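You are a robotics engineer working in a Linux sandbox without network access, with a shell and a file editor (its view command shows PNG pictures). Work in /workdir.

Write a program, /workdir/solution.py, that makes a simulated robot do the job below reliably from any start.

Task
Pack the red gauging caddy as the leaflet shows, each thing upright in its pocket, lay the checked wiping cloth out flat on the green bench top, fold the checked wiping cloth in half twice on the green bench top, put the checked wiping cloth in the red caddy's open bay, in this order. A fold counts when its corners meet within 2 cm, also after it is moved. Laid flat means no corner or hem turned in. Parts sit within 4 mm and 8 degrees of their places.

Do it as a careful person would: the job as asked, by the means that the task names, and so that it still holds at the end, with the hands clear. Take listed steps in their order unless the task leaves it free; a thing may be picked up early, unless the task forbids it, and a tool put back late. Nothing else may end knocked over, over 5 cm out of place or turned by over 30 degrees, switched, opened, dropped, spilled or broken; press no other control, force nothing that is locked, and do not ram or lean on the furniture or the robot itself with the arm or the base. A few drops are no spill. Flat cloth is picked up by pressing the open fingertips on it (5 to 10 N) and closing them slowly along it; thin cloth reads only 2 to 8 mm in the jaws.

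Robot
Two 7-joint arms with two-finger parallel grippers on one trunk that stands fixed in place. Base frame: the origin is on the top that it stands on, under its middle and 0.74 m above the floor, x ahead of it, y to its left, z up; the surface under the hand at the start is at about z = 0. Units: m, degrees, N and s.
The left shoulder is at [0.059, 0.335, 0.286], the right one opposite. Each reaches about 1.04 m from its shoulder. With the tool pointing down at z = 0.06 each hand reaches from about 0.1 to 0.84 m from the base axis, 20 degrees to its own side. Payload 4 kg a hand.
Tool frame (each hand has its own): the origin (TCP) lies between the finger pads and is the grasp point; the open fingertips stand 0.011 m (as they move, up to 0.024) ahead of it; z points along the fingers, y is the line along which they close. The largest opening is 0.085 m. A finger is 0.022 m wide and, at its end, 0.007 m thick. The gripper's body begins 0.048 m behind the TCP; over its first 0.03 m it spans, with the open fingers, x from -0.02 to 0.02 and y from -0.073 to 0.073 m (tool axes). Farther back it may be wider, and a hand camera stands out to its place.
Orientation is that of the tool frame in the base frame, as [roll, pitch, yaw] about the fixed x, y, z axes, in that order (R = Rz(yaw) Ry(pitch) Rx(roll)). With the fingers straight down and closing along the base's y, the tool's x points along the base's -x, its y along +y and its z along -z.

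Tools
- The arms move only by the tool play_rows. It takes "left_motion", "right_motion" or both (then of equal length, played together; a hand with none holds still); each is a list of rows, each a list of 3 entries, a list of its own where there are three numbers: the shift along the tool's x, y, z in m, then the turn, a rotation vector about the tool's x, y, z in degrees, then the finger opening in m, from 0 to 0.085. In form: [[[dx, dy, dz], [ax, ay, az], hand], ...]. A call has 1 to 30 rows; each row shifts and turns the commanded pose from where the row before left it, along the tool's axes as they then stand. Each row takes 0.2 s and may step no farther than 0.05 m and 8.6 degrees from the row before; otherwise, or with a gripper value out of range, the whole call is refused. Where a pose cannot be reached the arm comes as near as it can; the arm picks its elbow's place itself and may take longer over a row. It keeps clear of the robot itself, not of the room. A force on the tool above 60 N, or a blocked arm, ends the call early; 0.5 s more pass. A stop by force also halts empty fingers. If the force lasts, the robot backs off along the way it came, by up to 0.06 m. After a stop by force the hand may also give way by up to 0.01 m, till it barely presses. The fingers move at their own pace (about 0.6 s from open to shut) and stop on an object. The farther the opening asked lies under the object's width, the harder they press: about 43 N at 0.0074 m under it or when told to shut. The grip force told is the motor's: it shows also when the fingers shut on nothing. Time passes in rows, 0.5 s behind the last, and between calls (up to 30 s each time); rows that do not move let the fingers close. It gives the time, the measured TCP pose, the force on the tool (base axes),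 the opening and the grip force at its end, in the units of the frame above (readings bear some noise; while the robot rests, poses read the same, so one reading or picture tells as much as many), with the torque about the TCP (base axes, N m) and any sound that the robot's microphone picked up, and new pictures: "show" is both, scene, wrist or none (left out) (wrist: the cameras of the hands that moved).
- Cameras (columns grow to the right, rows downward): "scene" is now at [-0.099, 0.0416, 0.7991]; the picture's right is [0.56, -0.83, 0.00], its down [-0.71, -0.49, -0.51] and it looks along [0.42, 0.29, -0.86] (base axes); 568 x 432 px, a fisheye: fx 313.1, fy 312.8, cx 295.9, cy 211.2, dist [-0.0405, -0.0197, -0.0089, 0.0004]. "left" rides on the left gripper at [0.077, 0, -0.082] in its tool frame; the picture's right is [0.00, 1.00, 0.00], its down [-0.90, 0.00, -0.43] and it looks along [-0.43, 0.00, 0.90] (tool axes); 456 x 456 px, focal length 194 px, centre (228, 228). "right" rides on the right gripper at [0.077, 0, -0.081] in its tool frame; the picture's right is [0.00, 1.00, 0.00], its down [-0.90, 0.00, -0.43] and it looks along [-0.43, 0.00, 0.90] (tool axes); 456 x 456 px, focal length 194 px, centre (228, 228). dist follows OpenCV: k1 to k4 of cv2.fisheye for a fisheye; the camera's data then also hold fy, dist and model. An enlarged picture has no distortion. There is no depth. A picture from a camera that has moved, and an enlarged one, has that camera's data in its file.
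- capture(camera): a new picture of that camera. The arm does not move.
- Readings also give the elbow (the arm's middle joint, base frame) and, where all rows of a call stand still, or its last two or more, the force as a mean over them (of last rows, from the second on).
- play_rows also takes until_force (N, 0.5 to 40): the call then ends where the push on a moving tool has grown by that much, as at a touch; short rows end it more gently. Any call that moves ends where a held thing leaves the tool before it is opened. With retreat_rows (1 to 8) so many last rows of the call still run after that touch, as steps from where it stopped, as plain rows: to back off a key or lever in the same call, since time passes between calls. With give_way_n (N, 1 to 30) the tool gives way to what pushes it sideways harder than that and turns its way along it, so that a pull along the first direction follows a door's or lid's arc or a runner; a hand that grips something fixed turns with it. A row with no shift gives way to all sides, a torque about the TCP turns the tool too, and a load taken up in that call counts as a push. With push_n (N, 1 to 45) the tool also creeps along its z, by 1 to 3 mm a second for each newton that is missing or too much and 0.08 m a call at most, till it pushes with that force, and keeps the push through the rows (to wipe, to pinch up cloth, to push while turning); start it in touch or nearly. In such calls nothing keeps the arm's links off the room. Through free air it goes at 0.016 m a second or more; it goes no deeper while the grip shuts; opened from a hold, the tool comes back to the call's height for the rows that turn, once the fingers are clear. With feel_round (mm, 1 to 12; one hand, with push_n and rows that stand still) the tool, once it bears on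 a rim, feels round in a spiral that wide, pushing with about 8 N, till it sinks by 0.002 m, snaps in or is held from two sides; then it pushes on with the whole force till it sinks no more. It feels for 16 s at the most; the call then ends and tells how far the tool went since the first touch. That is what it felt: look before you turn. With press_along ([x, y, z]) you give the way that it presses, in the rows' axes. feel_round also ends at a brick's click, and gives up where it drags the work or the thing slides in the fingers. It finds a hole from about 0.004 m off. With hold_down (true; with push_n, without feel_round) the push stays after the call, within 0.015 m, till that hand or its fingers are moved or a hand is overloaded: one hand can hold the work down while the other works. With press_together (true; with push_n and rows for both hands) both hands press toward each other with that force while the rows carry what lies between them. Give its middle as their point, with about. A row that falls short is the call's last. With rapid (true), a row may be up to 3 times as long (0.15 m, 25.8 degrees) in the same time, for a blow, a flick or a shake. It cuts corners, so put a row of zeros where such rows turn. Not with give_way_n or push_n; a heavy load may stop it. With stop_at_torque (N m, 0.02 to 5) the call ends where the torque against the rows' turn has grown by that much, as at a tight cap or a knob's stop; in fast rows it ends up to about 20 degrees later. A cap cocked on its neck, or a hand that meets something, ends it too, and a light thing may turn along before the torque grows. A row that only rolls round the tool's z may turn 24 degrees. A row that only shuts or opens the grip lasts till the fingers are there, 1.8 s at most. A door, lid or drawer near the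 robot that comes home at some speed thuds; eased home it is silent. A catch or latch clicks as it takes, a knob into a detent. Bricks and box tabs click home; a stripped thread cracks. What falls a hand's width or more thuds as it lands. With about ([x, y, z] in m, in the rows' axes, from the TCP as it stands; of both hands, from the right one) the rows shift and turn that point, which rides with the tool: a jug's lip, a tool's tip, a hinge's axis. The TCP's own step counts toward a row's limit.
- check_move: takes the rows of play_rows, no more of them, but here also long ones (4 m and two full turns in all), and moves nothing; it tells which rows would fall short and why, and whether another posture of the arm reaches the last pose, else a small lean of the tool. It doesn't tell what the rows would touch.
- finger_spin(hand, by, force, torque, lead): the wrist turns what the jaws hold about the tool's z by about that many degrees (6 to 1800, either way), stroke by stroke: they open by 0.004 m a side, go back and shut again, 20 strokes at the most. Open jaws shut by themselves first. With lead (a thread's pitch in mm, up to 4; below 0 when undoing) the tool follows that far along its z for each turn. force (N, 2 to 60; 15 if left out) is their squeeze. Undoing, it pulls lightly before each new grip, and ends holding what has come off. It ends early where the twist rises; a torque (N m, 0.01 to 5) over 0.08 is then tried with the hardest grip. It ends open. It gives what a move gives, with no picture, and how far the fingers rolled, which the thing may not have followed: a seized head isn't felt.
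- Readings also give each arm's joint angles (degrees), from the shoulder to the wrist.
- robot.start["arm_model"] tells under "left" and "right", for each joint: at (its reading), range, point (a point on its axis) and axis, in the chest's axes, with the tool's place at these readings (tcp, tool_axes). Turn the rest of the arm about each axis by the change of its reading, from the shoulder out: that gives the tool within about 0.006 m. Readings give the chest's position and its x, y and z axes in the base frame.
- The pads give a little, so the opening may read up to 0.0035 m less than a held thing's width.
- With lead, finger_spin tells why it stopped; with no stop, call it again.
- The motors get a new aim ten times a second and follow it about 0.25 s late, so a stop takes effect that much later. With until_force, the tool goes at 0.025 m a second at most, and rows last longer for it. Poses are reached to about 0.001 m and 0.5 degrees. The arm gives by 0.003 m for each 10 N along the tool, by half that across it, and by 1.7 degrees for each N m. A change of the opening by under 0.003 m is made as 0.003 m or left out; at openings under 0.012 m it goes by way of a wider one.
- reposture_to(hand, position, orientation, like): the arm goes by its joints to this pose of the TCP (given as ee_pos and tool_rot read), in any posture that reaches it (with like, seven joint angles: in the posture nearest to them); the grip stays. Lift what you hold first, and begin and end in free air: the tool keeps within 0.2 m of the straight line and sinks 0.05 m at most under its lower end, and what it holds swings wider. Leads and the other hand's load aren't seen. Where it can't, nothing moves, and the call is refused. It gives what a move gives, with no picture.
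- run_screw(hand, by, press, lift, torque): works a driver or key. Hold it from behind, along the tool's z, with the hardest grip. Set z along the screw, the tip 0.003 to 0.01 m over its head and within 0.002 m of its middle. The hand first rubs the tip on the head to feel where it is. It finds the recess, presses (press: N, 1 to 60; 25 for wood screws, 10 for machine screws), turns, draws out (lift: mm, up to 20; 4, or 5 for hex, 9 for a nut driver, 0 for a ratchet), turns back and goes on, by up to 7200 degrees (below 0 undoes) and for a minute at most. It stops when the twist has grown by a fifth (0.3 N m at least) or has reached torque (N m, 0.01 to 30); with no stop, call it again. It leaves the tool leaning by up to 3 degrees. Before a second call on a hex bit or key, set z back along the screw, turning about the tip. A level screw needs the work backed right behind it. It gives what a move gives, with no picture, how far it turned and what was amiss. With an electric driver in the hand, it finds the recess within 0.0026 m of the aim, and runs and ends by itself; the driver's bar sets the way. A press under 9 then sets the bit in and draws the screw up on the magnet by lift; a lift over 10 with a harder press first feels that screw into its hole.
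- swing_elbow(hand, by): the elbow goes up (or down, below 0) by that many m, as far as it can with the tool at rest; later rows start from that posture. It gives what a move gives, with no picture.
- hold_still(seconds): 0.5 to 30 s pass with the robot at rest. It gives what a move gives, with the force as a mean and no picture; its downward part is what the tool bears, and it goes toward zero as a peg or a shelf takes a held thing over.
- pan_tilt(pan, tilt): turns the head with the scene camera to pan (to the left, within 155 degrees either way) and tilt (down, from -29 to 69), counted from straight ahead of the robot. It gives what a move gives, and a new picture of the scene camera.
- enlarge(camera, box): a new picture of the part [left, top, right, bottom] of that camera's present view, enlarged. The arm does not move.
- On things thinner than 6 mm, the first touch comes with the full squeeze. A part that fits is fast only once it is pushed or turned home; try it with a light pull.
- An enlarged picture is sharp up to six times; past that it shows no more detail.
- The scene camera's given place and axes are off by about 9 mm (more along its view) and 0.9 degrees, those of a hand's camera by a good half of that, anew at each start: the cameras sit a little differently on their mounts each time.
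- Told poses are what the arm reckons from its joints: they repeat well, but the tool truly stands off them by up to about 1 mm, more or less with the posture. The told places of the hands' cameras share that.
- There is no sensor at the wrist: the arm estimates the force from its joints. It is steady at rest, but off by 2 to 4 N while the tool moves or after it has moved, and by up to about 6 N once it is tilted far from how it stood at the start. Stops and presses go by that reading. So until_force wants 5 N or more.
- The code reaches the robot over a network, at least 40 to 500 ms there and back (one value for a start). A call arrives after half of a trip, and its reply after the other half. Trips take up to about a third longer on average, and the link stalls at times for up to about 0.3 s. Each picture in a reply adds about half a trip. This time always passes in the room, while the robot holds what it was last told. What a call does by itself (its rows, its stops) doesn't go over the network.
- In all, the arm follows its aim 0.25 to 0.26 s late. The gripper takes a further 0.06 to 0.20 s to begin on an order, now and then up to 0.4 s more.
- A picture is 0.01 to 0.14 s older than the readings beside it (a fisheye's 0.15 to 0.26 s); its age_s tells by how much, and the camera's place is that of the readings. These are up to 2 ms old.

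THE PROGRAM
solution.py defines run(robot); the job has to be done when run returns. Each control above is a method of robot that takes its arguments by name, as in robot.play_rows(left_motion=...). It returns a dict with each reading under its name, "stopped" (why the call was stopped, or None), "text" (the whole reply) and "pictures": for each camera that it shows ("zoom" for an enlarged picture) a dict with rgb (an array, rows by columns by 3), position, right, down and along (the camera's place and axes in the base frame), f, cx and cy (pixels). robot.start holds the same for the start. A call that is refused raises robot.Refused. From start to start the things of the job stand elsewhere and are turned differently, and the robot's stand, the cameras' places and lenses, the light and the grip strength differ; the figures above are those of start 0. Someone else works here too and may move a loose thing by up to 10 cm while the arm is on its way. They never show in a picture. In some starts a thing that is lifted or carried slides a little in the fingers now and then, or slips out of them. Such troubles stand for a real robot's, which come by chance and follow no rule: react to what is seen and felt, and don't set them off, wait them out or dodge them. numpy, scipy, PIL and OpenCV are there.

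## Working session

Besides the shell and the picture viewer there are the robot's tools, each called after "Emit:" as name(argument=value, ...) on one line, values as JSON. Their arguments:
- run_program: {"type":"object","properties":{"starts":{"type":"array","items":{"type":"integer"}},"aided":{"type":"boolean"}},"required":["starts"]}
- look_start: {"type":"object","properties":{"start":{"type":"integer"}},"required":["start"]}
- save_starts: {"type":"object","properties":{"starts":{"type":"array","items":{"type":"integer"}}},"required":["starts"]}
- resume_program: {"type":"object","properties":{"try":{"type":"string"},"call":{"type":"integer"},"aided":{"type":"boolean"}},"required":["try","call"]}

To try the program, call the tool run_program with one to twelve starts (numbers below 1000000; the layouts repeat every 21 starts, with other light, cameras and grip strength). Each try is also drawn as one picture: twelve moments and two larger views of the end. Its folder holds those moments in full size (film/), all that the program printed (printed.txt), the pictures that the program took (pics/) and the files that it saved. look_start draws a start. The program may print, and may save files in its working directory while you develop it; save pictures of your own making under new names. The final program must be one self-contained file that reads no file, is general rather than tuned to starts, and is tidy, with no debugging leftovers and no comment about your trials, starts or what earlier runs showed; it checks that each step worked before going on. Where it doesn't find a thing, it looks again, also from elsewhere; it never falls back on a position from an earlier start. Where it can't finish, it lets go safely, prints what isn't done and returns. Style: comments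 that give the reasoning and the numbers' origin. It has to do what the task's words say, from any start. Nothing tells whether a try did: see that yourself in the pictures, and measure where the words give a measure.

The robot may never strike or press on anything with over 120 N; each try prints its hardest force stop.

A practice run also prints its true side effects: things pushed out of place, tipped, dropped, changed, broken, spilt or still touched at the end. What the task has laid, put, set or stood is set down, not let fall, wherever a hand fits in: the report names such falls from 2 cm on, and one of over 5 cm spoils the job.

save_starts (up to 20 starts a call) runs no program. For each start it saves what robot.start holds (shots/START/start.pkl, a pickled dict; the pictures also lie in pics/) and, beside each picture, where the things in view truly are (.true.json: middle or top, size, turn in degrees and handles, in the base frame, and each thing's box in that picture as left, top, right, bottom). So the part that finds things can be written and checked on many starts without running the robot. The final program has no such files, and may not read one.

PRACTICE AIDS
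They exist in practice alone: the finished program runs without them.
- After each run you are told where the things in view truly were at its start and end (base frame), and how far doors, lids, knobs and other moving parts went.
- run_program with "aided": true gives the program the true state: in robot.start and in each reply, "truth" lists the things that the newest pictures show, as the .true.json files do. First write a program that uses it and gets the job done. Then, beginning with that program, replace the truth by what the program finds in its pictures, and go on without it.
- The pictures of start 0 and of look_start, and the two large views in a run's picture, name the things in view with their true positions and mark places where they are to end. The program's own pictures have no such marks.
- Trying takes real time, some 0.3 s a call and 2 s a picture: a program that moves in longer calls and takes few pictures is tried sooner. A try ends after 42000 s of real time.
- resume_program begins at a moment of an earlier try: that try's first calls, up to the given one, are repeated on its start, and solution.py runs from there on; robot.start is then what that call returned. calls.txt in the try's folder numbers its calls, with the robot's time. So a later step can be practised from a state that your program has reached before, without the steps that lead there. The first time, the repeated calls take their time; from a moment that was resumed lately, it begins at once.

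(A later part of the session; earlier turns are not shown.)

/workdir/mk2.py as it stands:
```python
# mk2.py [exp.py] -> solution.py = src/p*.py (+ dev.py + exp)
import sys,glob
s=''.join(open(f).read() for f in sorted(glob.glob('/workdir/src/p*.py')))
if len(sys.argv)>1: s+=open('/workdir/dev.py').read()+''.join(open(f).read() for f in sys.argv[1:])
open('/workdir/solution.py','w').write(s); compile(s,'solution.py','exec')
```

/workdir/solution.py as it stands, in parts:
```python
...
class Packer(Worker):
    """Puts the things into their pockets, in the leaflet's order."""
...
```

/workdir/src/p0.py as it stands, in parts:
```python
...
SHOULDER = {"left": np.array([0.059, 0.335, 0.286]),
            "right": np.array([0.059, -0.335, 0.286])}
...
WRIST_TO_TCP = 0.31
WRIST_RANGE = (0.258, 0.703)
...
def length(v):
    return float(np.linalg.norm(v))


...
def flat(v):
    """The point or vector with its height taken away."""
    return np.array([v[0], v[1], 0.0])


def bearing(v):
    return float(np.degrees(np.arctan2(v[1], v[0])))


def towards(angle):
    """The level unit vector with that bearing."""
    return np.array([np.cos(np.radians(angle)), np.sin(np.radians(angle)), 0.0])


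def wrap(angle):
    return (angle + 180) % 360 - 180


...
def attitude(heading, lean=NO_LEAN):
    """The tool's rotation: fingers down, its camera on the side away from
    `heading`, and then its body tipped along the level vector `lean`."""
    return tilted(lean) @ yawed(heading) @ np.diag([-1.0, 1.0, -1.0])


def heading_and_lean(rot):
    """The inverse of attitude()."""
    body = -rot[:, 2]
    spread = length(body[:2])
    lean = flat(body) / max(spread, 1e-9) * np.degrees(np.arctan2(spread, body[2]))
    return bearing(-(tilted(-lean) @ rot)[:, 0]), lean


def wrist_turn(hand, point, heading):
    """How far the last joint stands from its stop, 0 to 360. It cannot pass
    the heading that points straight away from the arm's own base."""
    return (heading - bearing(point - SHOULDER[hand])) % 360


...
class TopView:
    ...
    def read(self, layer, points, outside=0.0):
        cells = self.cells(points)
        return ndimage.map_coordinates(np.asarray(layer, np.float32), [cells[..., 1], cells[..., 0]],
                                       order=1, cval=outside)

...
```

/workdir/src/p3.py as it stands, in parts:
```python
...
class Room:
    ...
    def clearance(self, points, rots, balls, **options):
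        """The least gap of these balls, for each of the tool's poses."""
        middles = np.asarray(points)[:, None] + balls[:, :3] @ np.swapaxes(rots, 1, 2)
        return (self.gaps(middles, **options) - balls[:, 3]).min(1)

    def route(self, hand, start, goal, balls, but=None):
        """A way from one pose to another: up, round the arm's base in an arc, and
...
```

```bash
cd /workdir; cat src/p3.py
```

```text
# ---------------------------------------------------------------- what stands where

# The hand's camera and the middle of its free view, in the tool's axes: the palm
# hides what lies more than 36 degrees from the tool's z.
CAMERA_AT, CAMERA_AIM = np.array([0.077, 0.0, -0.082]), unit([-0.25, 0.0, 1.0])
# The head's pole: its foot and its bracket, as seen from the hands' cameras.
POLE_FOOT, POLE_BRACKET = (0.05, 0.05), (0.078, 0.028, 0.135)


def hand_balls(opening):
    """Balls (x, y, z, radius) in the tool's axes that outline the hand."""
    tip, inner = fingertip(opening), opening / 2
    knuckle = 0.03 + 0.365 * opening
    balls = [(0, 0, -0.07, 0.024), (0, 0, -0.105, 0.04), (0.05, 0, -0.11, 0.025), (0.085, 0, -0.092, 0.03)]
    balls += [(0, 0, -back, 0.048) for back in (0.14, 0.18, 0.22, 0.265, 0.31)]
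    for side in (-1, 1):
        for back, thick in ((0, 0.008), (0.012, 0.014), (0.024, 0.014), (0.036, 0.016)):
            balls += [(x, side * y, tip - back, 0) for x in (-0.011, 0, 0.011) for y in (inner, inner + thick)]
        for back in (0.05, 0.065, 0.08):
            balls += [(x, side * knuckle, tip - back, 0.012) for x in (-0.004, 0.004)]
            balls += [(x, side * knuckle / 2, tip - back - 0.005, 0.012) for x in (-0.008, 0.008)]
    return np.array(balls)


def outside(*gaps):
    """The distance to a box-like body, from the gaps to it along its axes."""
    gaps = np.array(gaps)
    return np.linalg.norm(np.maximum(gaps, 0), axis=0) + np.minimum(gaps.max(0), 0)


def cylinder_gap(points, at, radius, top):
    return outside(np.linalg.norm((points - at)[..., :2], axis=-1) - radius, points[..., 2] - at[2] - top)


def box_gap(points, place, half_x, half_y, top):
    x, y, z = np.moveaxis(place.local(points), -1, 0)
    return outside(abs(x) - half_x, abs(y) - half_y, z - top)


@dataclass(eq=False)
class Thing:
    kind: Kind
    place: Place
    packed: bool = False

    def gap(self, points):
        if not self.kind.round:
            return box_gap(points, self.place, *self.kind.painted.max(0))
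        return np.min([cylinder_gap(points, self.place.at, *tier) for tier in self.kind.tiers], 0)


class Room:
    """What the robot has found so far, and how near a hand would come to it."""

    def __init__(self, bench, caddy, leaflet):
        self.bench, self.caddy, self.leaflet = bench, caddy, leaflet
        self.holder = None
        self.things = []

    def leaflet_gap(self, points):
        x, y, z = np.moveaxis(self.leaflet.local(points), -1, 0)
        (front, _), (ridge, top), (back, _) = LEAFLET_SIDE
        normal = unit([top, front - ridge])
        side = np.max([(y - front) * normal[0] + z * normal[1], back - y, z - top], 0)
        return outside(abs(x) - LEAFLET_HALF, side)

    def gaps(self, points, but=None, caddy=True):
        """Each point's distance to the nearest thing other than `but`."""
        origin = Place(np.zeros(3))
        gaps = [points[..., 2], points @ self.bench.v - self.bench.wall, self.leaflet_gap(points),
                cylinder_gap(points, origin.at, *POLE_FOOT), box_gap(points, origin, *POLE_BRACKET),
                cylinder_gap(points, np.array([-0.02, 0.0, 0.0]), 0.03, 0.8)]
        gaps += [cylinder_gap(points, flat(SHOULDER[hand]), 0.052, 0.35) for hand in HANDS]
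        gaps += [thing.gap(points) for thing in self.things if thing is not but]
        if caddy:
            gaps.append(box_gap(points, self.caddy, CADDY_SIZE[0] / 2, CADDY_SIZE[1] / 2, CADDY_SIZE[2]))
        if self.holder is not None:
            gaps.append(cylinder_gap(points, self.holder, HOLDER_RADIUS, HOLDER_HEIGHT))
        return np.min(gaps, 0)

    def clearance(self, points, rots, balls, **options):
        """The least gap of these balls, for each of the tool's poses."""
        middles = np.asarray(points)[:, None] + balls[:, :3] @ np.swapaxes(rots, 1, 2)
        return (self.gaps(middles, **options) - balls[:, 3]).min(1)

    def route(self, hand, start, goal, balls, but=None):
        """A way from one pose to another: up, round the arm's base in an arc, and
        down. The arc is as low as a clearance of 0.02 allows."""
        (point, rot), (end, end_rot) = start, goal
        (heading, lean), (end_heading, end_lean) = heading_and_lean(rot), heading_and_lean(end_rot)
        first, last = flat(point - SHOULDER[hand]), flat(end - SHOULDER[hand])
        turns = wrist_turn(hand, point, heading), wrist_turn(hand, end, end_heading)
        count = 1 + int(max(length(last - first) / 0.03, abs(turns[1] - turns[0]) / 20))
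        for height in np.arange(min(point[2], end[2]), 0.7, 0.02):
            arc = []
            for share in np.linspace(0, 1, count + 1):
                angle = bearing(first) + wrap(bearing(last) - bearing(first)) * share
                at = flat(SHOULDER[hand]) + towards(angle) * np.interp(share, (0, 1), (length(first), length(last)))
                arc.append((at + UP * max(height, np.interp(share, (0, 1), (point[2], end[2]))),
                            attitude(angle + np.interp(share, (0, 1), turns), lean + (end_lean - lean) * share)))
            gaps = self.clearance(*map(np.array, zip(*arc)), balls, but=but)
            ends = self.clearance([point, end], np.array([rot, end_rot]), balls, but=but)
            if gaps.min() >= min(0.02, ends.min() - 0.002):
                break
        return [(at, turned, None) for at, turned in arc[:-1:2] + [arc[-1], goal]]


class Worker:
    """The robot in its room: travelling, parking and finding the rigid things."""

    def __init__(self, rig):
        self.rig = rig
        self.room = None

    def travel(self, hand, point, rot, opening=None):
        """Take the empty hand to a pose, clear of everything."""
        opening = self.rig.asked[hand] if opening is None else opening
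        way = self.room.route(hand, self.rig.pose(hand), (point, rot), hand_balls(opening))
        self.rig.move(hand, [(at, turned, opening) for at, turned, _ in way])
        return length(self.rig.pose(hand)[0] - point) < 0.012

    def parking(self, hand):
        """Out of the other arm's way and out of the scene camera's view of the things."""
        yaw = self.room.bench.yaw
        angle, radius, height = (yaw + 15, 0.45, 0.36) if hand == "left" else (yaw - 8, 0.24, 0.52)
        return flat(SHOULDER[hand]) + towards(angle) * radius + UP * height, attitude(angle + 180)

    def park(self, hand):
        point, rot = self.parking(hand)
        if length(self.rig.pose(hand)[0] - point) > 0.02:
            self.travel(hand, point, rot)

    def viewpoint(self, hand, target, distance, turn=180):
        """The pose from which the hand's camera sees a point, that far off."""
        heading, lean = bearing(target - SHOULDER[hand]) + turn, NO_LEAN
        for _ in range(4):
            rot = attitude(heading, lean)
            point = target - rot @ (CAMERA_AT + CAMERA_AIM * distance)
            if in_reach(hand, point, rot):
                break
            lean = lean_to_reach(hand, point) * 1.1
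        return point, rot

    def find_furniture(self, wide):
        """The bench, the caddy and the leaflet in a picture of the scene camera."""
        bench = find_bench(wide)
        if bench is None:
            return None
        view = TopView(wide, bench.corners().mean(0), 0.8, 0.0025)
        caddy, leaflet = find_caddy(view), find_leaflet(view, bench)
        return Room(bench, caddy, leaflet) if caddy and leaflet else None

    def get_bearings(self):
        """Clear the view, find the furniture, and calibrate all three cameras."""
        rig = self.rig
        bench = find_bench(rig.picture("scene", rig.last["pictures"]["scene"]))
        if bench is None:
            bench = find_bench(self.turn_head(20))
        if bench is None:
            raise GiveUp("the green bench top was not found")
        # Nothing else is known yet, so the hands pass well above the leaflet's 0.265.
        self.room = Room(bench, None, None)
        for hand in HANDS:
            rig.rise(hand, 0.34)
            rig.move(hand, [(*self.parking(hand), OPEN)])
        for pan in (20, 45, 0, 70):
            wide = self.turn_head(pan)
            self.room = self.find_furniture(wide)
            if self.room:
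                break
        else:
            raise GiveUp("the caddy or the leaflet was not found")
        block_corners = self.room.caddy.world(BLOCK_MIDDLE + patch((-0.13, 0.13), (-0.11, 0.11), 0, 2))
        close = rig.look_closely("scene", wide, block_corners)
        for hand in ("right", "left"):
            self.park(OTHER[hand])
            self.calibrate_hand(hand)
        # Scatter of the scene camera's mount, as the robot's data sheet gives it.
        rig.mount["scene"], _, _ = calibrate([close], self.room.caddy, [0.006, 0.006] + [0.012] * 4, True)
        wide.correct(rig.mount["scene"])
        better = self.find_furniture(wide)
        if better:
            self.room.bench, self.room.leaflet = better.bench, better.leaflet

    def turn_head(self, pan):
        self.rig.last = self.rig.robot.pan_tilt(pan=pan, tilt=69)
        return self.rig.look("scene")

    def calibrate_hand(self, hand):
        """Two near views from opposite sides fix the camera's offset; a farther
        one parts its shift from its tilt."""
        rig, room = self.rig, self.room
        for extra in (0, 30):
            pictures = []
            for turn, distance in ((255, 0.245), (165, 0.34), (75, 0.245)):
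                middle = room.caddy.world(BLOCK_MIDDLE)
                self.travel(hand, *self.viewpoint(hand, middle, distance, turn + extra), OPEN)
                around = room.caddy.world(BLOCK_MIDDLE + patch((-0.11, 0.11), (-0.085, 0.085), 0, 2))
                pictures.append(rig.look_closely(hand, rig.look(hand), around))
            error, caddy, agreeing = calibrate(pictures, room.caddy, [0.004, 0.004, 0.008, 0.008, 0.008, 0.008])
            if agreeing > 0.6:
                # The scene camera saw the leaflet with much the same error as the caddy.
                room.leaflet = room.leaflet.moved((caddy.at - room.caddy.at)[:2])
                rig.mount[hand], room.caddy = error, caddy
                return
        raise GiveUp("the caddy's pockets were not found")

    def spot(self, view, kind, least=0.72):
        """Where things of this kind stand on the bench in this view, best first."""
        room, places = self.room, []
        for place, share in sightings(view, kind, HOLDER_FLOOR if kind is THERMOMETER else 0.0):
            free = min(room.leaflet_gap(place.at + UP * 0.02),
                       box_gap(place.at, room.caddy, CADDY_SIZE[0] / 2, CADDY_SIZE[1] / 2, 1.0))
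            if kind is THERMOMETER:
                # Other things are white too; only this one rises from a black holder.
                rim = place.world(rings((0.017, HOLDER_HEIGHT)))
                share *= (view.read(view.light, rim) < -0.5).mean() > 0.4
            if share > least and free > 0:
                places.append(place)
        return places

    def note(self, kind, places):
        """Update the loose things of a kind from places where they were seen."""
        room = self.room
        wanted = sum(sort is kind for sort, _, _ in POCKETS)
        known = [thing for thing in room.things if thing.kind is kind]
        loose = [thing for thing in known if not thing.packed]
        places = places[:wanted - len(known) + len(loose)]
        while places:
            pairs = [(length(thing.place.at - place.at), i, j) for i, thing in enumerate(loose)
                     for j, place in enumerate(places)]
            if pairs and (min(pairs)[0] < 0.025 or len(known) == wanted):
                _, i, j = min(pairs)
                loose.pop(i).place = places.pop(j)
            else:
                known.append(Thing(kind, places.pop()))
                room.things.append(known[-1])
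        if kind is THERMOMETER and known and not known[0].packed:
            room.holder = flat(known[0].place.at)

    def missing(self):
        kinds = [kind for kind, _, _ in POCKETS]
        for thing in self.room.things:
            kinds.remove(thing.kind)
        return kinds

    def survey(self):
        """Find all loose things afresh: by the scene camera, patch by patch from
        the caddy's near side on, and what it misses by the hands' cameras."""
        rig, room, bench = self.rig, self.room, self.room.bench
        for hand in HANDS:
            self.park(hand)
        room.things = [thing for thing in room.things if thing.packed]
        middle = room.caddy.at @ bench.u
        patches = [bench.at(middle + du, np.interp(share, (0, 1), (bench.wall, bench.edge)))
                   for du in (-0.25, 0.1, -0.55, 0.45) for share in (0.7, 0.3)]
        wide = rig.look("scene")
        for centre in patches:
            if self.missing():
                close = rig.look_closely("scene", wide, centre + patch((-0.17, 0.17), (-0.17, 0.17), 0.04, 2))
                view = TopView(close, centre, 0.32, 0.001)
                for kind in dict.fromkeys(self.missing()):
                    self.note(kind, self.spot(view, kind))
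        for centre, hand in itertools.product(patches[:4], HANDS):
            if self.missing() and length(flat(centre - SHOULDER[hand])) > 0.25:
                self.park(OTHER[hand])
                self.travel(hand, *self.viewpoint(hand, centre, 0.42), OPEN)
                view = TopView(rig.look(hand), centre, 0.35, 0.001)
                for kind in dict.fromkeys(self.missing()):
                    self.note(kind, self.spot(view, kind, 0.62))


# ---------------------------------------------------------------- packing

CARRY_HEIGHT = 0.11  # of a carried thing's foot: over all but the thermometer
SQUEEZE = 0.008      # asked under a thing's width: the jaws' full 43 N


@dataclass
class Grip:
    """How a thing is taken and put in. The tool leans the same way at both ends,
    about its closing line, so the pads stay upright and so does the thing."""
    hand: str
    tip: float      # height of the fingertips over the thing's foot
    width: float
    slack: float    # room on each side of the thing on the way down
    tilt: float
    taking: float = 0.0
    putting: float = 0.0
    merit: float = 0.0

    @property
    def opening(self):
        return self.width + 2 * self.slack

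    def pose(self, foot, heading):
        """The thing's axis crosses the pads' middle line 0.01 from their tips."""
        rot = attitude(heading, towards(heading) * self.tilt)
        height = self.tip - 0.01 * rot[2, 2] + 0.011 * abs(rot[2, 0])
        return foot + UP * height + rot[:, 2] * (0.01 - fingertip(self.width)), rot

    def approach(self, thing, heading):
        """The TCP's places for the last look, just over the thing, and at the grip."""
        point, rot = self.pose(thing.place.at, heading)
        over = point + UP * (thing.kind.height + 0.01 - self.tip)
        back = (max(0.125, thing.kind.height + 0.045) - self.tip) / rot[2, 2]
        return [point + rot[:, 2] * back, over, point], rot

    def loaded_balls(self, kind):
        """The hand's balls with those of the thing that it holds."""
        point, rot = self.pose(np.zeros(3), 0)
        radius = kind.tiers[0][0]
        load = np.vstack([rings((radius, z))[::3] for z in np.linspace(0, kind.height, 4)])
        return np.vstack([hand_balls(self.width), np.column_stack([(load - point) @ rot, np.zeros(len(load))])])


class Packer(Worker):
    """Puts the things into their pockets, in the leaflet's order."""

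    def seat(self, step):
        """Where the foot of that step's thing belongs."""
        return self.room.caddy.world(flat(POCKETS[step][1]) + UP * CADDY_FLOOR)

    def rate(self, grip, headings, stations, balls, **options):
        """The clearance at each heading, or -1 where the arm cannot follow."""
        ways = [stations(heading) for heading in headings]
        rots = np.array([rot for _, rot in ways])
        gaps = np.min([self.room.clearance(points, rots, balls, **options)
                       for points in zip(*[points for points, _ in ways])], 0)
        fine = [all(in_reach(grip.hand, point, rot) and 30 < wrist_turn(grip.hand, point, heading) < 330
                    for point in points) for (points, rot), heading in zip(ways, headings)]
        return np.where(fine, gaps, -1.0)

    def grips(self, thing, step):
        """The ways to move a thing to its pocket, best first. Clearance counts up
        to 0.012; beyond that an upright hand and short moves decide."""
        kind, seat, found = thing.kind, self.seat(step), []
        all_round = np.arange(0.0, 360.0, 15.0)
        takes = all_round if kind.round else thing.place.yaw + np.array([90, 270])
        puts = all_round if kind.round else self.room.caddy.yaw + np.array([90, 270])
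        for hand, (rank, (tip, width)), tilt in itertools.product(HANDS, enumerate(kind.grips), (0, 15, -15, 28, -28)):
            grip = Grip(hand, tip, width, 0.004, tilt)

            def lowering(heading):
                point, rot = grip.pose(seat, heading)
                return [point + UP * CARRY_HEIGHT, point], rot

            # The fingertips end just over the block by design, so it is left out.
            put = self.rate(grip, puts, lowering, hand_balls(grip.opening), but=thing, caddy=False)
            for slack in (0.007, 0.004) if put.max() > 0 else ():
                grip = Grip(hand, tip, width, slack, tilt)
                take = self.rate(grip, takes, lambda heading: grip.approach(thing, heading),
                                 hand_balls(grip.opening), but=thing)
                turns = [np.array([wrist_turn(hand, at, heading) for heading in headings])
                         for at, headings in ((thing.place.at, takes), (seat, puts))]
                gaps = np.minimum(take[:, None], put[None])
                parked = length(self.rig.pose(hand)[0] - self.parking(hand)[0]) < 0.02
                merit = (np.minimum(gaps, 0.012) + slack / 2 - 0.002 * rank - 0.0001 * abs(tilt) - 0.002 * parked
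                         - 0.00001 * (abs(turns[0][:, None] - turns[1][None]) + abs(turns[0][:, None] - 180)))
                merit[gaps < 0.001] = -1
                for _ in range(2):
                    i, j = np.unravel_index(merit.argmax(), merit.shape)
                    if merit[i, j] > -1:
                        found.append(Grip(hand, tip, width, slack, tilt, takes[i], puts[j], merit[i, j]))
                    merit[abs(wrap(takes - takes[i])) < 50] = -1
        return sorted(found, key=lambda grip: -grip.merit)

    def carrying(self, thing, grip, step, start):
        """The way from the lifted thing's pose to over its pocket."""
        point, rot = grip.pose(flat(self.seat(step)) + UP * CARRY_HEIGHT, grip.putting)
        return self.room.route(grip.hand, start, (point, rot), grip.loaded_balls(thing.kind), but=thing)

    def plan(self, step):
        """The thing and the grip for a step, as far as the robot confirms its reach."""
        options = [(thing, grip) for thing in self.room.things
                   if thing.kind is POCKETS[step][0] and not thing.packed for grip in self.grips(thing, step)]
        options.sort(key=lambda option: -option[1].merit)
        for hand in dict.fromkeys(grip.hand for _, grip in options):
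            self.park(OTHER[hand])
            for thing, grip in [option for option in options if option[1].hand == hand][:10]:
                points, rot = grip.approach(thing, grip.taking)
                lifted = points[-1] + UP * CARRY_HEIGHT
                way = self.room.route(hand, self.rig.pose(hand), (points[0], rot), hand_balls(OPEN))[::2]
                way += [(point, rot, None) for point in points]
                way += self.carrying(thing, grip, step, (lifted, rot))[::2]
                if self.rig.can_follow(hand, way + [(*grip.pose(self.seat(step), grip.putting), None)]):
                    return thing, grip
        return None, None

    def confirm(self, thing, grip):
        """Look down from the hand: update the things around, and measure this one."""
        rig, room = self.rig, self.room
        wide = rig.look(grip.hand)
        view = TopView(wide, thing.place.at, 0.22, 0.001)
        for kind in dict.fromkeys(other.kind for other in room.things if not other.packed):
            self.note(kind, self.spot(view, kind, 0.8))
        close = rig.look_closely(grip.hand, wide, thing.place.world(rings((0.04, 0), (0.03, thing.kind.height))))
        middle = view.points(view.cells(thing.place.at + UP * thing.kind.height * 0.7))
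        for place in self.spot(TopView(close, middle, 0.11, 0.0004), thing.kind, 0.68):
            if length(place.at - thing.place.at) < 0.02:
                thing.place = place
                return True
        return False

    def holds(self, grip):
        """The pads give by up to 0.0035; empty jaws would close by the whole squeeze."""
        return -0.005 < self.rig.width(grip.hand) - grip.width < 0.003

    def take(self, thing, grip):
        rig, hand = self.rig, grip.hand
        if not thing.kind.round:
            grip.taking += wrap(2 * (thing.place.yaw + 90 - grip.taking)) / 2
        (_, over, point), rot = grip.approach(thing, grip.taking)
        rig.move(hand, [(over + UP * 0.01, rot, grip.opening), (over, rot, None), (over, rot, None)])
        blocked = rig.move(hand, [(point, rot, None)], step=0.02, until_force=6.0)
        if not blocked or rig.pose(hand)[0][2] < point[2] + 0.004:
            rig.jaws(hand, [grip.width + 0.003, grip.width - SQUEEZE, grip.width - SQUEEZE])
            if self.holds(grip):
                rig.move(hand, [(point + UP * 0.03, rot, None), (point + UP * CARRY_HEIGHT, rot, None)], step=0.025)
                return True
            rig.jaws(hand, [grip.opening] * 2)
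        rig.move(hand, [(over + UP * 0.03, rot, None)])
        return False

    def follow_caddy(self, hand, step):
        """See from the hand whether the caddy still stands where it did."""
        rig, room = self.rig, self.room
        around = room.caddy.world(BLOCK_MIDDLE + patch((-0.1, 0.1), (-0.08, 0.08), 0, 2))
        close = rig.look_closely(hand, rig.look(hand), around)
        caddy, agreeing = locate_caddy(close, room.caddy, step, 0.015)
        if agreeing > 0.25:
            moved = length(caddy.world(BLOCK_MIDDLE) - room.caddy.world(BLOCK_MIDDLE))
            if moved > 0.002:
                self.move_caddy(caddy)
        return agreeing > 0.25

    def move_caddy(self, caddy):
        room = self.room
        for thing in room.things:
            if thing.packed:
                thing.place = Place(caddy.world(room.caddy.local(thing.place.at)), caddy.yaw)
        room.caddy = caddy

    def put_in(self, grip, step):
        """Lower the thing until it bears. The pockets have under 0.0005 of play, so
        where it lands on the rim the hand feels for the hole."""
        rig, hand = self.rig, grip.hand
        point, rot = grip.pose(self.seat(step), grip.putting)
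        depth = BLOCK_TOP - CADDY_FLOOR
        rig.move(hand, [(point + UP * (depth + 0.02), rot, None)], step=0.025)
        rig.move(hand, [(point - UP * 0.004, rot, None)], step=0.02, until_force=6.0)
        for spiral in (4, 8):
            if rig.pose(hand)[0][2] - point[2] > 0.004 and self.holds(grip):
                rig.jaws(hand, [rig.asked[hand]] * 3, push_n=12, feel_round=spiral,
                         press_along=(rot.T @ -UP).tolist())
        return rig.pose(hand)[0][2] - point[2] < depth / 2

    def let_go(self, grip, kind):
        rig, hand = self.rig, grip.hand
        rig.jaws(hand, [grip.width + 0.008] * 3)
        point, rot = rig.pose(hand)
        clear = point + UP * (kind.height - grip.tip + 0.015)
        rig.move(hand, [(clear, rot, None), (clear + UP * 0.05, rot, None)], step=0.025)

    def is_seated(self, hand, step):
        """Whether the step's thing shows at its pocket's place, sunk to the floor."""
        rig, kind, seat = self.rig, POCKETS[step][0], self.seat(step)
        rig.jaws(hand, [OPEN])
        close = rig.look_closely(hand, rig.look(hand), seat + rings((0.04, 0.03), (0.03, kind.height)))
        view = TopView(close, seat, 0.13, 0.0005, BLOCK_TOP)
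        return any(share > 0.6 and length(place.at - seat) < 0.004
                   for place, share in sightings(view, kind, CADDY_FLOOR, BLOCK_TOP))

    def pack_step(self, step):
        rig, room, kind = self.rig, self.room, POCKETS[step][0]
        for _ in range(8):
            thing, grip = self.plan(step)
            if thing is None:
                self.survey()
                continue
            (lookout, _, _), rot = grip.approach(thing, grip.taking)
            self.travel(grip.hand, lookout, rot, OPEN)
            planned = thing.place.at
            if not self.confirm(thing, grip):
                self.survey()
                continue
            gap = self.rate(grip, [grip.taking], lambda heading: grip.approach(thing, heading),
                            hand_balls(grip.opening), but=thing)[0]
            if length(thing.place.at - planned) > 0.015 or gap < 0.001 or not self.take(thing, grip):
                continue
            rig.move(grip.hand, self.carrying(thing, grip, step, rig.pose(grip.hand)), step=0.04)
            if not self.holds(grip):
                raise GiveUp("the %s slipped" % kind.name)
            self.follow_caddy(grip.hand, step)
            if not self.put_in(grip, step):
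                raise GiveUp("the %s did not go in" % kind.name)
            self.let_go(grip, kind)
            thing.place, thing.packed = Place(self.seat(step), room.caddy.yaw), True
            self.is_seated(grip.hand, step)
            return
        raise GiveUp("the %s could not be picked up" % kind.name)

    def pack(self):
        self.survey()
        for step in range(len(POCKETS)):
            self.pack_step(step)
```

```bash
cd /workdir; cat dev.py x1.py t5.py vt.py
```

```text
# ======== development hooks (never in the final file)
import json, time, os, functools, traceback
np.set_printoptions(precision=1, suppress=True, linewidth=220)
LOG = open('log.txt', 'w'); DAT = open('data.jsonl', 'w'); T0 = time.time(); DEV = {'truth': {}, 'n': 0, 'depth': 0}
BM = np.array([[1, 1, 0], [-1, 1, 0], [0, 0, 2 ** .5]]) / 2 ** .5
def log(*a): print('%5.1f' % DEV.get('t', 0), *a, file=LOG, flush=True)
def mm(x): return ','.join('%.1f' % (k * 1000) for k in x)
def show(x):
    if isinstance(x, Thing): return '<%s %s>' % (x.kind.name, mm(x.place.at))
    if isinstance(x, Kind): return x.name
    if isinstance(x, Place): return '(%s y%.1f)' % (mm(x.at), x.yaw)
    if isinstance(x, Grip): return 'G(%s tip%.0f sl%.0f tilt%d %d>%d m%.1f)' % (x.hand, x.tip * 1000, x.slack * 1000, x.tilt, x.taking, x.putting, x.merit * 1000)
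    if isinstance(x, np.ndarray): return mm(x) if x.ndim == 1 and len(x) < 7 else '[..]'
    if isinstance(x, (tuple, list)): return '[' + ' '.join(show(k) for k in x[:6]) + ']'
    if isinstance(x, (float, np.floating)): return '%.4g' % x
    if isinstance(x, (bool, np.bool_, int, str, np.integer)) or x is None: return str(x)
    return '_'
def trace(owner, *names):
    for name in names:
        def wrapf(f, name=name):
            @functools.wraps(f)
            def g(*a, **k):
                before = ' '.join(s for s in map(show, a) if s != '_'); r = f(*a, **k); log(name, before, '->', show(r)); return r
            return g
        if owner is None: globals()[name] = wrapf(globals()[name])
        else: setattr(owner, name, wrapf(getattr(owner, name)))
def ticket(n, tag):
    for i in range(100):
        try: os.mkdir('/tmp/ticket_%s_%d' % (tag, i)); return i % n
        except FileExistsError: pass
class Spy:
    def __init__(s, robot): s.r = robot; s.start = robot.start; s.Refused = robot.Refused; s.last = robot.start; s.seen(robot.start)
    def seen(s, r):
        for t in r.get('truth') or []:
            if 'centre' in t and 'cloth' not in t['name']:
                old = DEV['truth'].setdefault(t['name'], []); c = np.array(t['centre'])
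                if len(old) < (2 if 'bottle' in t['name'] else 1) and all(length(o['centre'] - c) > .03 for o in old): old.append(t); continue
                i = min(range(len(old)), key=lambda i: length(old[i]['centre'] - c))
                if length(old[i]['centre'] - c) > .0025 or abs(old[i]['tilt'] - t['tilt']) > 2 or t['name'] in ('gauging caddy', 'leaflet') and length(old[i]['centre'] - c) > .0012:
                    log('   TRUE', t['name'], mm(old[i]['centre']), '>', mm(c), 'tilt', t['tilt'], 'yaw', t['yaw'], 'foot', t['foot_top_z'][0]); old[i] = t
            elif 'cloth' in t['name']: DEV['cloth'] = t
    def __getattr__(s, name):
        def call(**k):
            r = getattr(s.r, name)(**k); DEV['n'] += 1
            if name == 'check_move':
                bad = [x for key, x in r.items() if 'short' in key]
                if bad: log('   check', str(bad)[:200])
                return r
            if 't' in r: DEV['t'] = r['t']
            if 'left_ee_pos' in r: s.last = r
            s.seen(r)
            if name == 'play_rows' and (r['stopped'] or 'feel_round' in k or 'until_force' in k and DEV.get('verbose')):
                h = 'left' if 'left_motion' in k else 'right'
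                log('   #%d' % DEV['n'], h, 'feel' if 'feel_round' in k else '', mm(r[h + '_ee_pos']), 'w %.1f' % (r[h + '_grip_width'] * 1000), 'F', np.array(r[h + '_ft_force']), str(r['stopped'])[:150])
            for cam, p in (r.get('pictures') or {}).items():
                c = k.get('camera', cam); f = 'p%03d_%s%s.png' % (DEV['n'], c, 'Z' if cam == 'zoom' else '')
                cv2.imwrite(f, p['rgb'][:, :, ::-1])
                print(json.dumps(dict(file=f, camera=c, t=DEV.get('t'), tag=DEV.get('tag'), mount=DEV['rig'].mount[c].tolist() if 'rig' in DEV else None, rot=s.last.get(c + '_tool_rot'), pos=s.last.get(c + '_ee_pos'), width=s.last.get(c + '_grip_width'), truth=r.get('truth'),
                                      cam={a: np.array(x).tolist() for a, x in p.items() if a != 'rgb'}), default=lambda x: np.array(x).tolist()), file=DAT, flush=True)
            return r
        return call
_move = Rig.move
def move(self, hand, way, *a, **k):
    r = _move(self, hand, way, *a, **k); e = self.pose(hand)[0] - way[-1][0]
    if not r and length(e) > .008 and 'push_n' not in k: log('   SHORT', hand, mm(e), self.last[hand + '_joint angles'])
    return r
Rig.move = move
def truth_err(thing):
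    T = DEV['truth'].get(thing.kind.name, [])
    return min((flat(thing.place.at - t['centre']) for t in T), key=length)[:2] if T else []
trace(None, 'calibrate', 'locate_caddy'); trace(Packer, 'plan', 'take', 'put_in', 'is_seated', 'missing' ) if False else trace(Packer, 'plan', 'take', 'put_in', 'is_seated')
_c = Packer.confirm
def confirm(self, thing, grip):
    e = truth_err(thing); r = _c(self, thing, grip); log('confirm', r, 'err before', mm(e), 'after', mm(truth_err(thing))); return r
Packer.confirm = confirm
_s = Worker.survey
def survey(self):
    _s(self); log('survey', [(t.kind.name[-6:], mm(truth_err(t))) for t in self.room.things if not t.packed], 'missing', [k.name for k in self.missing()], show(self.room.leaflet))
Worker.survey = survey
_p = Packer.put_in
def put_in(self, grip, step):
    log('  held w %.1f' % (self.rig.width(grip.hand) * 1000), 'aim', mm(grip.pose(self.seat(step), grip.putting)[0])); return _p(self, grip, step)
Packer.put_in = put_in
def run(robot):
    DEV['verbose'] = True
    rig = DEV['rig'] = Rig(Spy(robot)); w = Packer(rig)
    try:
        w.get_bearings(); w.pack(); w.park('left'); w.park('right'); rig.look('scene'); log('DONE')
    except GiveUp as e: log('GIVEUP', e)
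    except Exception: log(traceback.format_exc())
    log('real', time.time() - T0)
from vt import *
globals().update(load('p0','p1','p2','p3')); np.set_printoptions(precision=1,suppress=True,linewidth=200)
K={k.name:k for k,_,_ in POCKETS}; seen=set()
for d in sorted(glob.glob('shots/*'),key=lambda d:int(d[6:])):
    if int(d[6:])%21 in seen: continue
    seen.add(int(d[6:])%21)
    S=pickle.load(open(d+'/start.pkl','rb')); T=json.load(open(d+'/pics/000_scene.true.json'))['things']
    class R: start=dict(S)
    rig=Rig(R); w=Packer(rig); lf=[t for t in T if t['name']=='leaflet'][0]
    w.room=Room(Bench(45,-.24,1.24,-.42,.28),Place(np.array([.269,.375,0]),45),Place(flat(lf['centre']),lf['yaw']+180)); w.room.holder=np.array([.117,-.018,0])
    w.room.things=[Thing(K[t['name']],Place(flat(t['centre'])+UP*t['foot_top_z'][0],t['yaw'])) for t in T if t['name'] in K]
    rig.last['right_ee_pos']=w.parking('right')[0]; out=[]; t0=time.time()
    for step in range(8):
        O=sorted([(t,g) for t in w.room.things if t.kind is POCKETS[step][0] and not t.packed for g in w.grips(t,step)],key=lambda o:-o[1].merit)
        if not O: out.append('NONE'); [w.room.things.remove(t) for t in w.room.things if t.kind is POCKETS[step][0] and not t.packed]; continue
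        t,g=O[0]; P,rot=g.approach(t,g.taking); way=w.carrying(t,g,step,(P[-1]+UP*.11,rot))
        out.append('%s%d/%d/%.0f z%.0f'%(g.hand[0],g.tilt,g.tip*1000,g.merit*1000,100*(max(p[2] for p,_,_ in way)-P[-1][2]))); t.place=Place(w.seat(step),45); t.packed=True
        rig.last[g.hand+'_ee_pos']=way[-1][0]; rig.last[OTHER[g.hand]+'_ee_pos']=w.parking(OTHER[g.hand])[0]
    print(d[6:],' | '.join(out),round(time.time()-t0,1))
# offline helpers for vision tests
import json,pickle,glob,sys,time
src=''.join(open('/workdir/src/%s.py'%n).read() for n in sys.argv[1].split(',')) if False else None
def load(*names):
    g={}
    exec(compile(''.join(open('/workdir/src/%s.py'%n).read() for n in names),'/tmp/all.py','exec'),g); open('/tmp/all.py','w').write(''.join(open('/workdir/src/%s.py'%n).read() for n in names)); return g
```

```bash
cd /workdir; python - <<'E'
s=open('src/p3.py').read()
a=s.index('    def route(self'); b=s.index('class Worker')
s=s[:a]+'''    def route(self, hand, start, goal, balls, but=None):
        """A way from one pose to another: up, round the arm's base in an arc, and
        down. The arc is raised, or bent in or out, and the hand is turned early or
        late, by as little as a clearance of 0.02 asks."""
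        (point, rot), (end, end_rot) = start, goal
        (heading, lean), (end_heading, end_lean) = heading_and_lean(rot), heading_and_lean(end_rot)
        first, last = flat(point - SHOULDER[hand]), flat(end - SHOULDER[hand])
        turns = wrist_turn(hand, point, heading), wrist_turn(hand, end, end_heading)
        share = np.linspace(0, 1, 3 + int(max(length(last - first) / 0.03, abs(turns[1] - turns[0]) / 20)))
        angles = bearing(first) + wrap(bearing(last) - bearing(first)) * share
        radii = np.interp(share, (0, 1), (length(first), length(last)))
        slope = np.interp(share, (0, 1), (point[2], end[2]))
        rots = {pace: np.array([attitude(angle + np.interp(part, (0, 1), turns), lean + (end_lean - lean) * part)
                                for angle, part in zip(angles, np.interp(share, pace, (0, 1)))])
                for pace in ((0, 1), (0, 0.6), (0.4, 1))}
        ends = self.clearance([point, end], np.array([rot, end_rot]), balls, but=but)
        wanted, best = min(0.02, ends.min() - 0.002), (-np.inf, None)
        options = itertools.product(np.arange(min(point[2], end[2]), 0.56, 0.025), (0, 0.05, -0.05, 0.1, -0.1), rots)
        for height, bend, pace in sorted(options, key=lambda o: o[0] + abs(o[1]) + 0.02 * (o[2] != (0, 1))):
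            points = flat(SHOULDER[hand]) + towards(angles).T * (radii + bend * np.sin(np.pi * share))[:, None]
            points[:, 2] = np.maximum(height, slope)
            gap = self.clearance(points, rots[pace], balls, but=but).min()
            wrists = np.linalg.norm(points - rots[pace][:, :, 2] * WRIST_TO_TCP - SHOULDER[hand], axis=1)
            gap -= max(0, WRIST_RANGE[0] - 0.01 - wrists.min(), wrists.max() - WRIST_RANGE[1] - 0.015)
            if gap > best[0]:
                best = (gap, list(zip(points, rots[pace])))
            if gap >= wanted:
                break
        return [(at, turned, None) for at, turned in best[1][:-1:2] + [best[1][-1], goal]]


'''+s[b:]
open('src/p3.py','w').write(s)
s=open('src/p0.py').read()
s=s.replace('''    """The level unit vector with that bearing."""
    return np.array([np.cos(np.radians(angle)), np.sin(np.radians(angle)), 0.0])''','''    """The level unit vector with that bearing."""
    return np.array([np.cos(np.radians(angle)), np.sin(np.radians(angle)), 0.0 * angle])''')
open('src/p0.py','w').write(s)
E
python t5.py
```

```text
0 l0/42/15 z14 | l0/42/15 z11 | r-15/38/8 z11 | l0/36/13 z18 | l-15/37/13 z11 | l-28/48/12 z11 | l-15/70/14 z11 | l0/108/15 z11 2.2
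1 l0/42/15 z11 | l0/42/15 z11 | l-28/38/8 z11 | l0/36/15 z13 | r-28/37/9 z11 | r15/48/14 z11 | r0/70/15 z11 | r15/108/13 z11 2.2
2 l0/42/15 z11 | l-28/42/12 z11 | l0/38/8 z11 | l-15/36/14 z14 | l0/37/15 z13 | l-15/48/13 z11 | r0/70/13 z11 | r15/108/13 z11 2.2
4 l0/42/15 z11 | l-15/42/14 z11 | r-15/38/8 z11 | l0/36/13 z18 | l0/37/15 z13 | l-15/48/14 z11 | l-28/70/12 z11 | l0/108/15 z11 2.2
5 l-28/42/12 z11 | l-28/42/11 z11 | l0/38/8 z11 | l-28/36/12 z14 | l0/37/15 z13 | l-15/48/14 z11 | l-15/70/14 z11 | l0/108/15 z11 2.2
6 l0/42/15 z11 | l0/42/15 z11 | l0/38/8 z11 | l0/36/15 z28 | l-15/37/13 z11 | l-15/48/14 z11 | l-15/70/14 z11 | l0/108/15 z11 2.2
7 l0/42/15 z11 | l0/42/15 z14 | l-15/38/8 z11 | l-28/36/11 z11 | l0/37/15 z16 | l-15/48/14 z11 | r0/70/13 z11 | r15/108/13 z11 2.0
8 l0/42/15 z23 | l-15/42/14 z11 | r-15/38/7 z11 | l-28/36/10 z14 | l0/37/15 z11 | l-15/48/14 z11 | l-15/70/14 z11 | l0/108/15 z11 2.1
9 l0/42/15 z11 | r15/42/12 z24 | r0/38/9 z13 | l0/36/13 z13 | l0/37/15 z13 | l-15/48/14 z14 | l-15/70/14 z11 | l0/108/15 z11 2.1
10 l0/42/15 z14 | l0/42/15 z29 | l0/38/8 z11 | l0/36/15 z18 | r-28/37/9 z48 | r15/48/14 z11 | r0/70/15 z11 | r15/108/13 z11 2.5
11 l0/42/15 z11 | l28/42/12 z11 | l0/38/9 z11 | l-28/36/12 z14 | l0/37/15 z11 | l-15/48/14 z11 | l-15/70/14 z11 | l0/108/15 z11 2.1
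12 l0/42/15 z11 | l0/42/15 z29 | r-15/38/8 z11 | l0/36/13 z16 | r28/37/8 z11 | r15/48/14 z11 | r0/70/15 z11 | r15/108/13 z11 2.2
13 l0/42/15 z18 | l-15/42/14 z11 | r0/38/6 z13 | l0/36/13 z13 | l-28/37/12 z13 | l-15/48/14 z11 | l-15/70/14 z11 | l0/108/15 z11 2.2
14 l-15/42/14 z11 | r-15/42/9 z11 | r-15/38/10 z11 | l0/36/13 z13 | l-28/37/12 z11 | l-15/48/14 z11 | l-15/70/14 z11 | l0/108/15 z11 2.2
15 l0/42/15 z16 | l-28/52/10 z11 | r15/38/7 z11 | l-15/36/12 z14 | l0/37/15 z16 | l-15/48/14 z11 | l-15/70/14 z11 | l0/108/15 z11 2.3
16 l0/42/15 z11 | l-28/42/12 z11 | r28/38/1 z11 | l-15/36/11 z14 | l0/37/15 z13 | l-15/48/14 z11 | l-15/70/14 z11 | l0/108/15 z11 2.2
17 l0/42/15 z11 | l0/42/15 z11 | l0/38/9 z11 | l-28/36/12 z14 | l0/37/15 z11 | l-28/48/12 z11 | l-15/70/14 z16 | l0/108/15 z11 2.3
19 l0/42/15 z16 | l0/42/15 z11 | r-15/38/8 z11 | l-15/36/12 z14 | l0/37/15 z11 | l-15/48/12 z11 | l-28/70/12 z11 | l0/108/15 z11 2.3
20 l0/42/15 z18 | l0/42/15 z11 | l0/38/9 z11 | l-15/36/14 z14 | l0/37/15 z13 | l-28/48/12 z11 | l-15/70/14 z11 | l0/108/15 z11 2.4
24 l0/42/15 z29 | l0/42/15 z11 | r0/38/7 z11 | r28/36/10 z11 | l-15/37/11 z11 | l-28/48/12 z11 | r0/70/13 z11 | r15/108/13 z11 2.5
39 l0/42/15 z16 | l-15/42/13 z14 | r15/38/8 z11 | l0/36/13 z13 | l0/37/15 z18 | r-15/60/9 z11 | r0/70/15 z11 | r15/108/13 z11 2.3
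```

```bash
cd /workdir; python mk2.py x1.py
```

```text
(no output)
```

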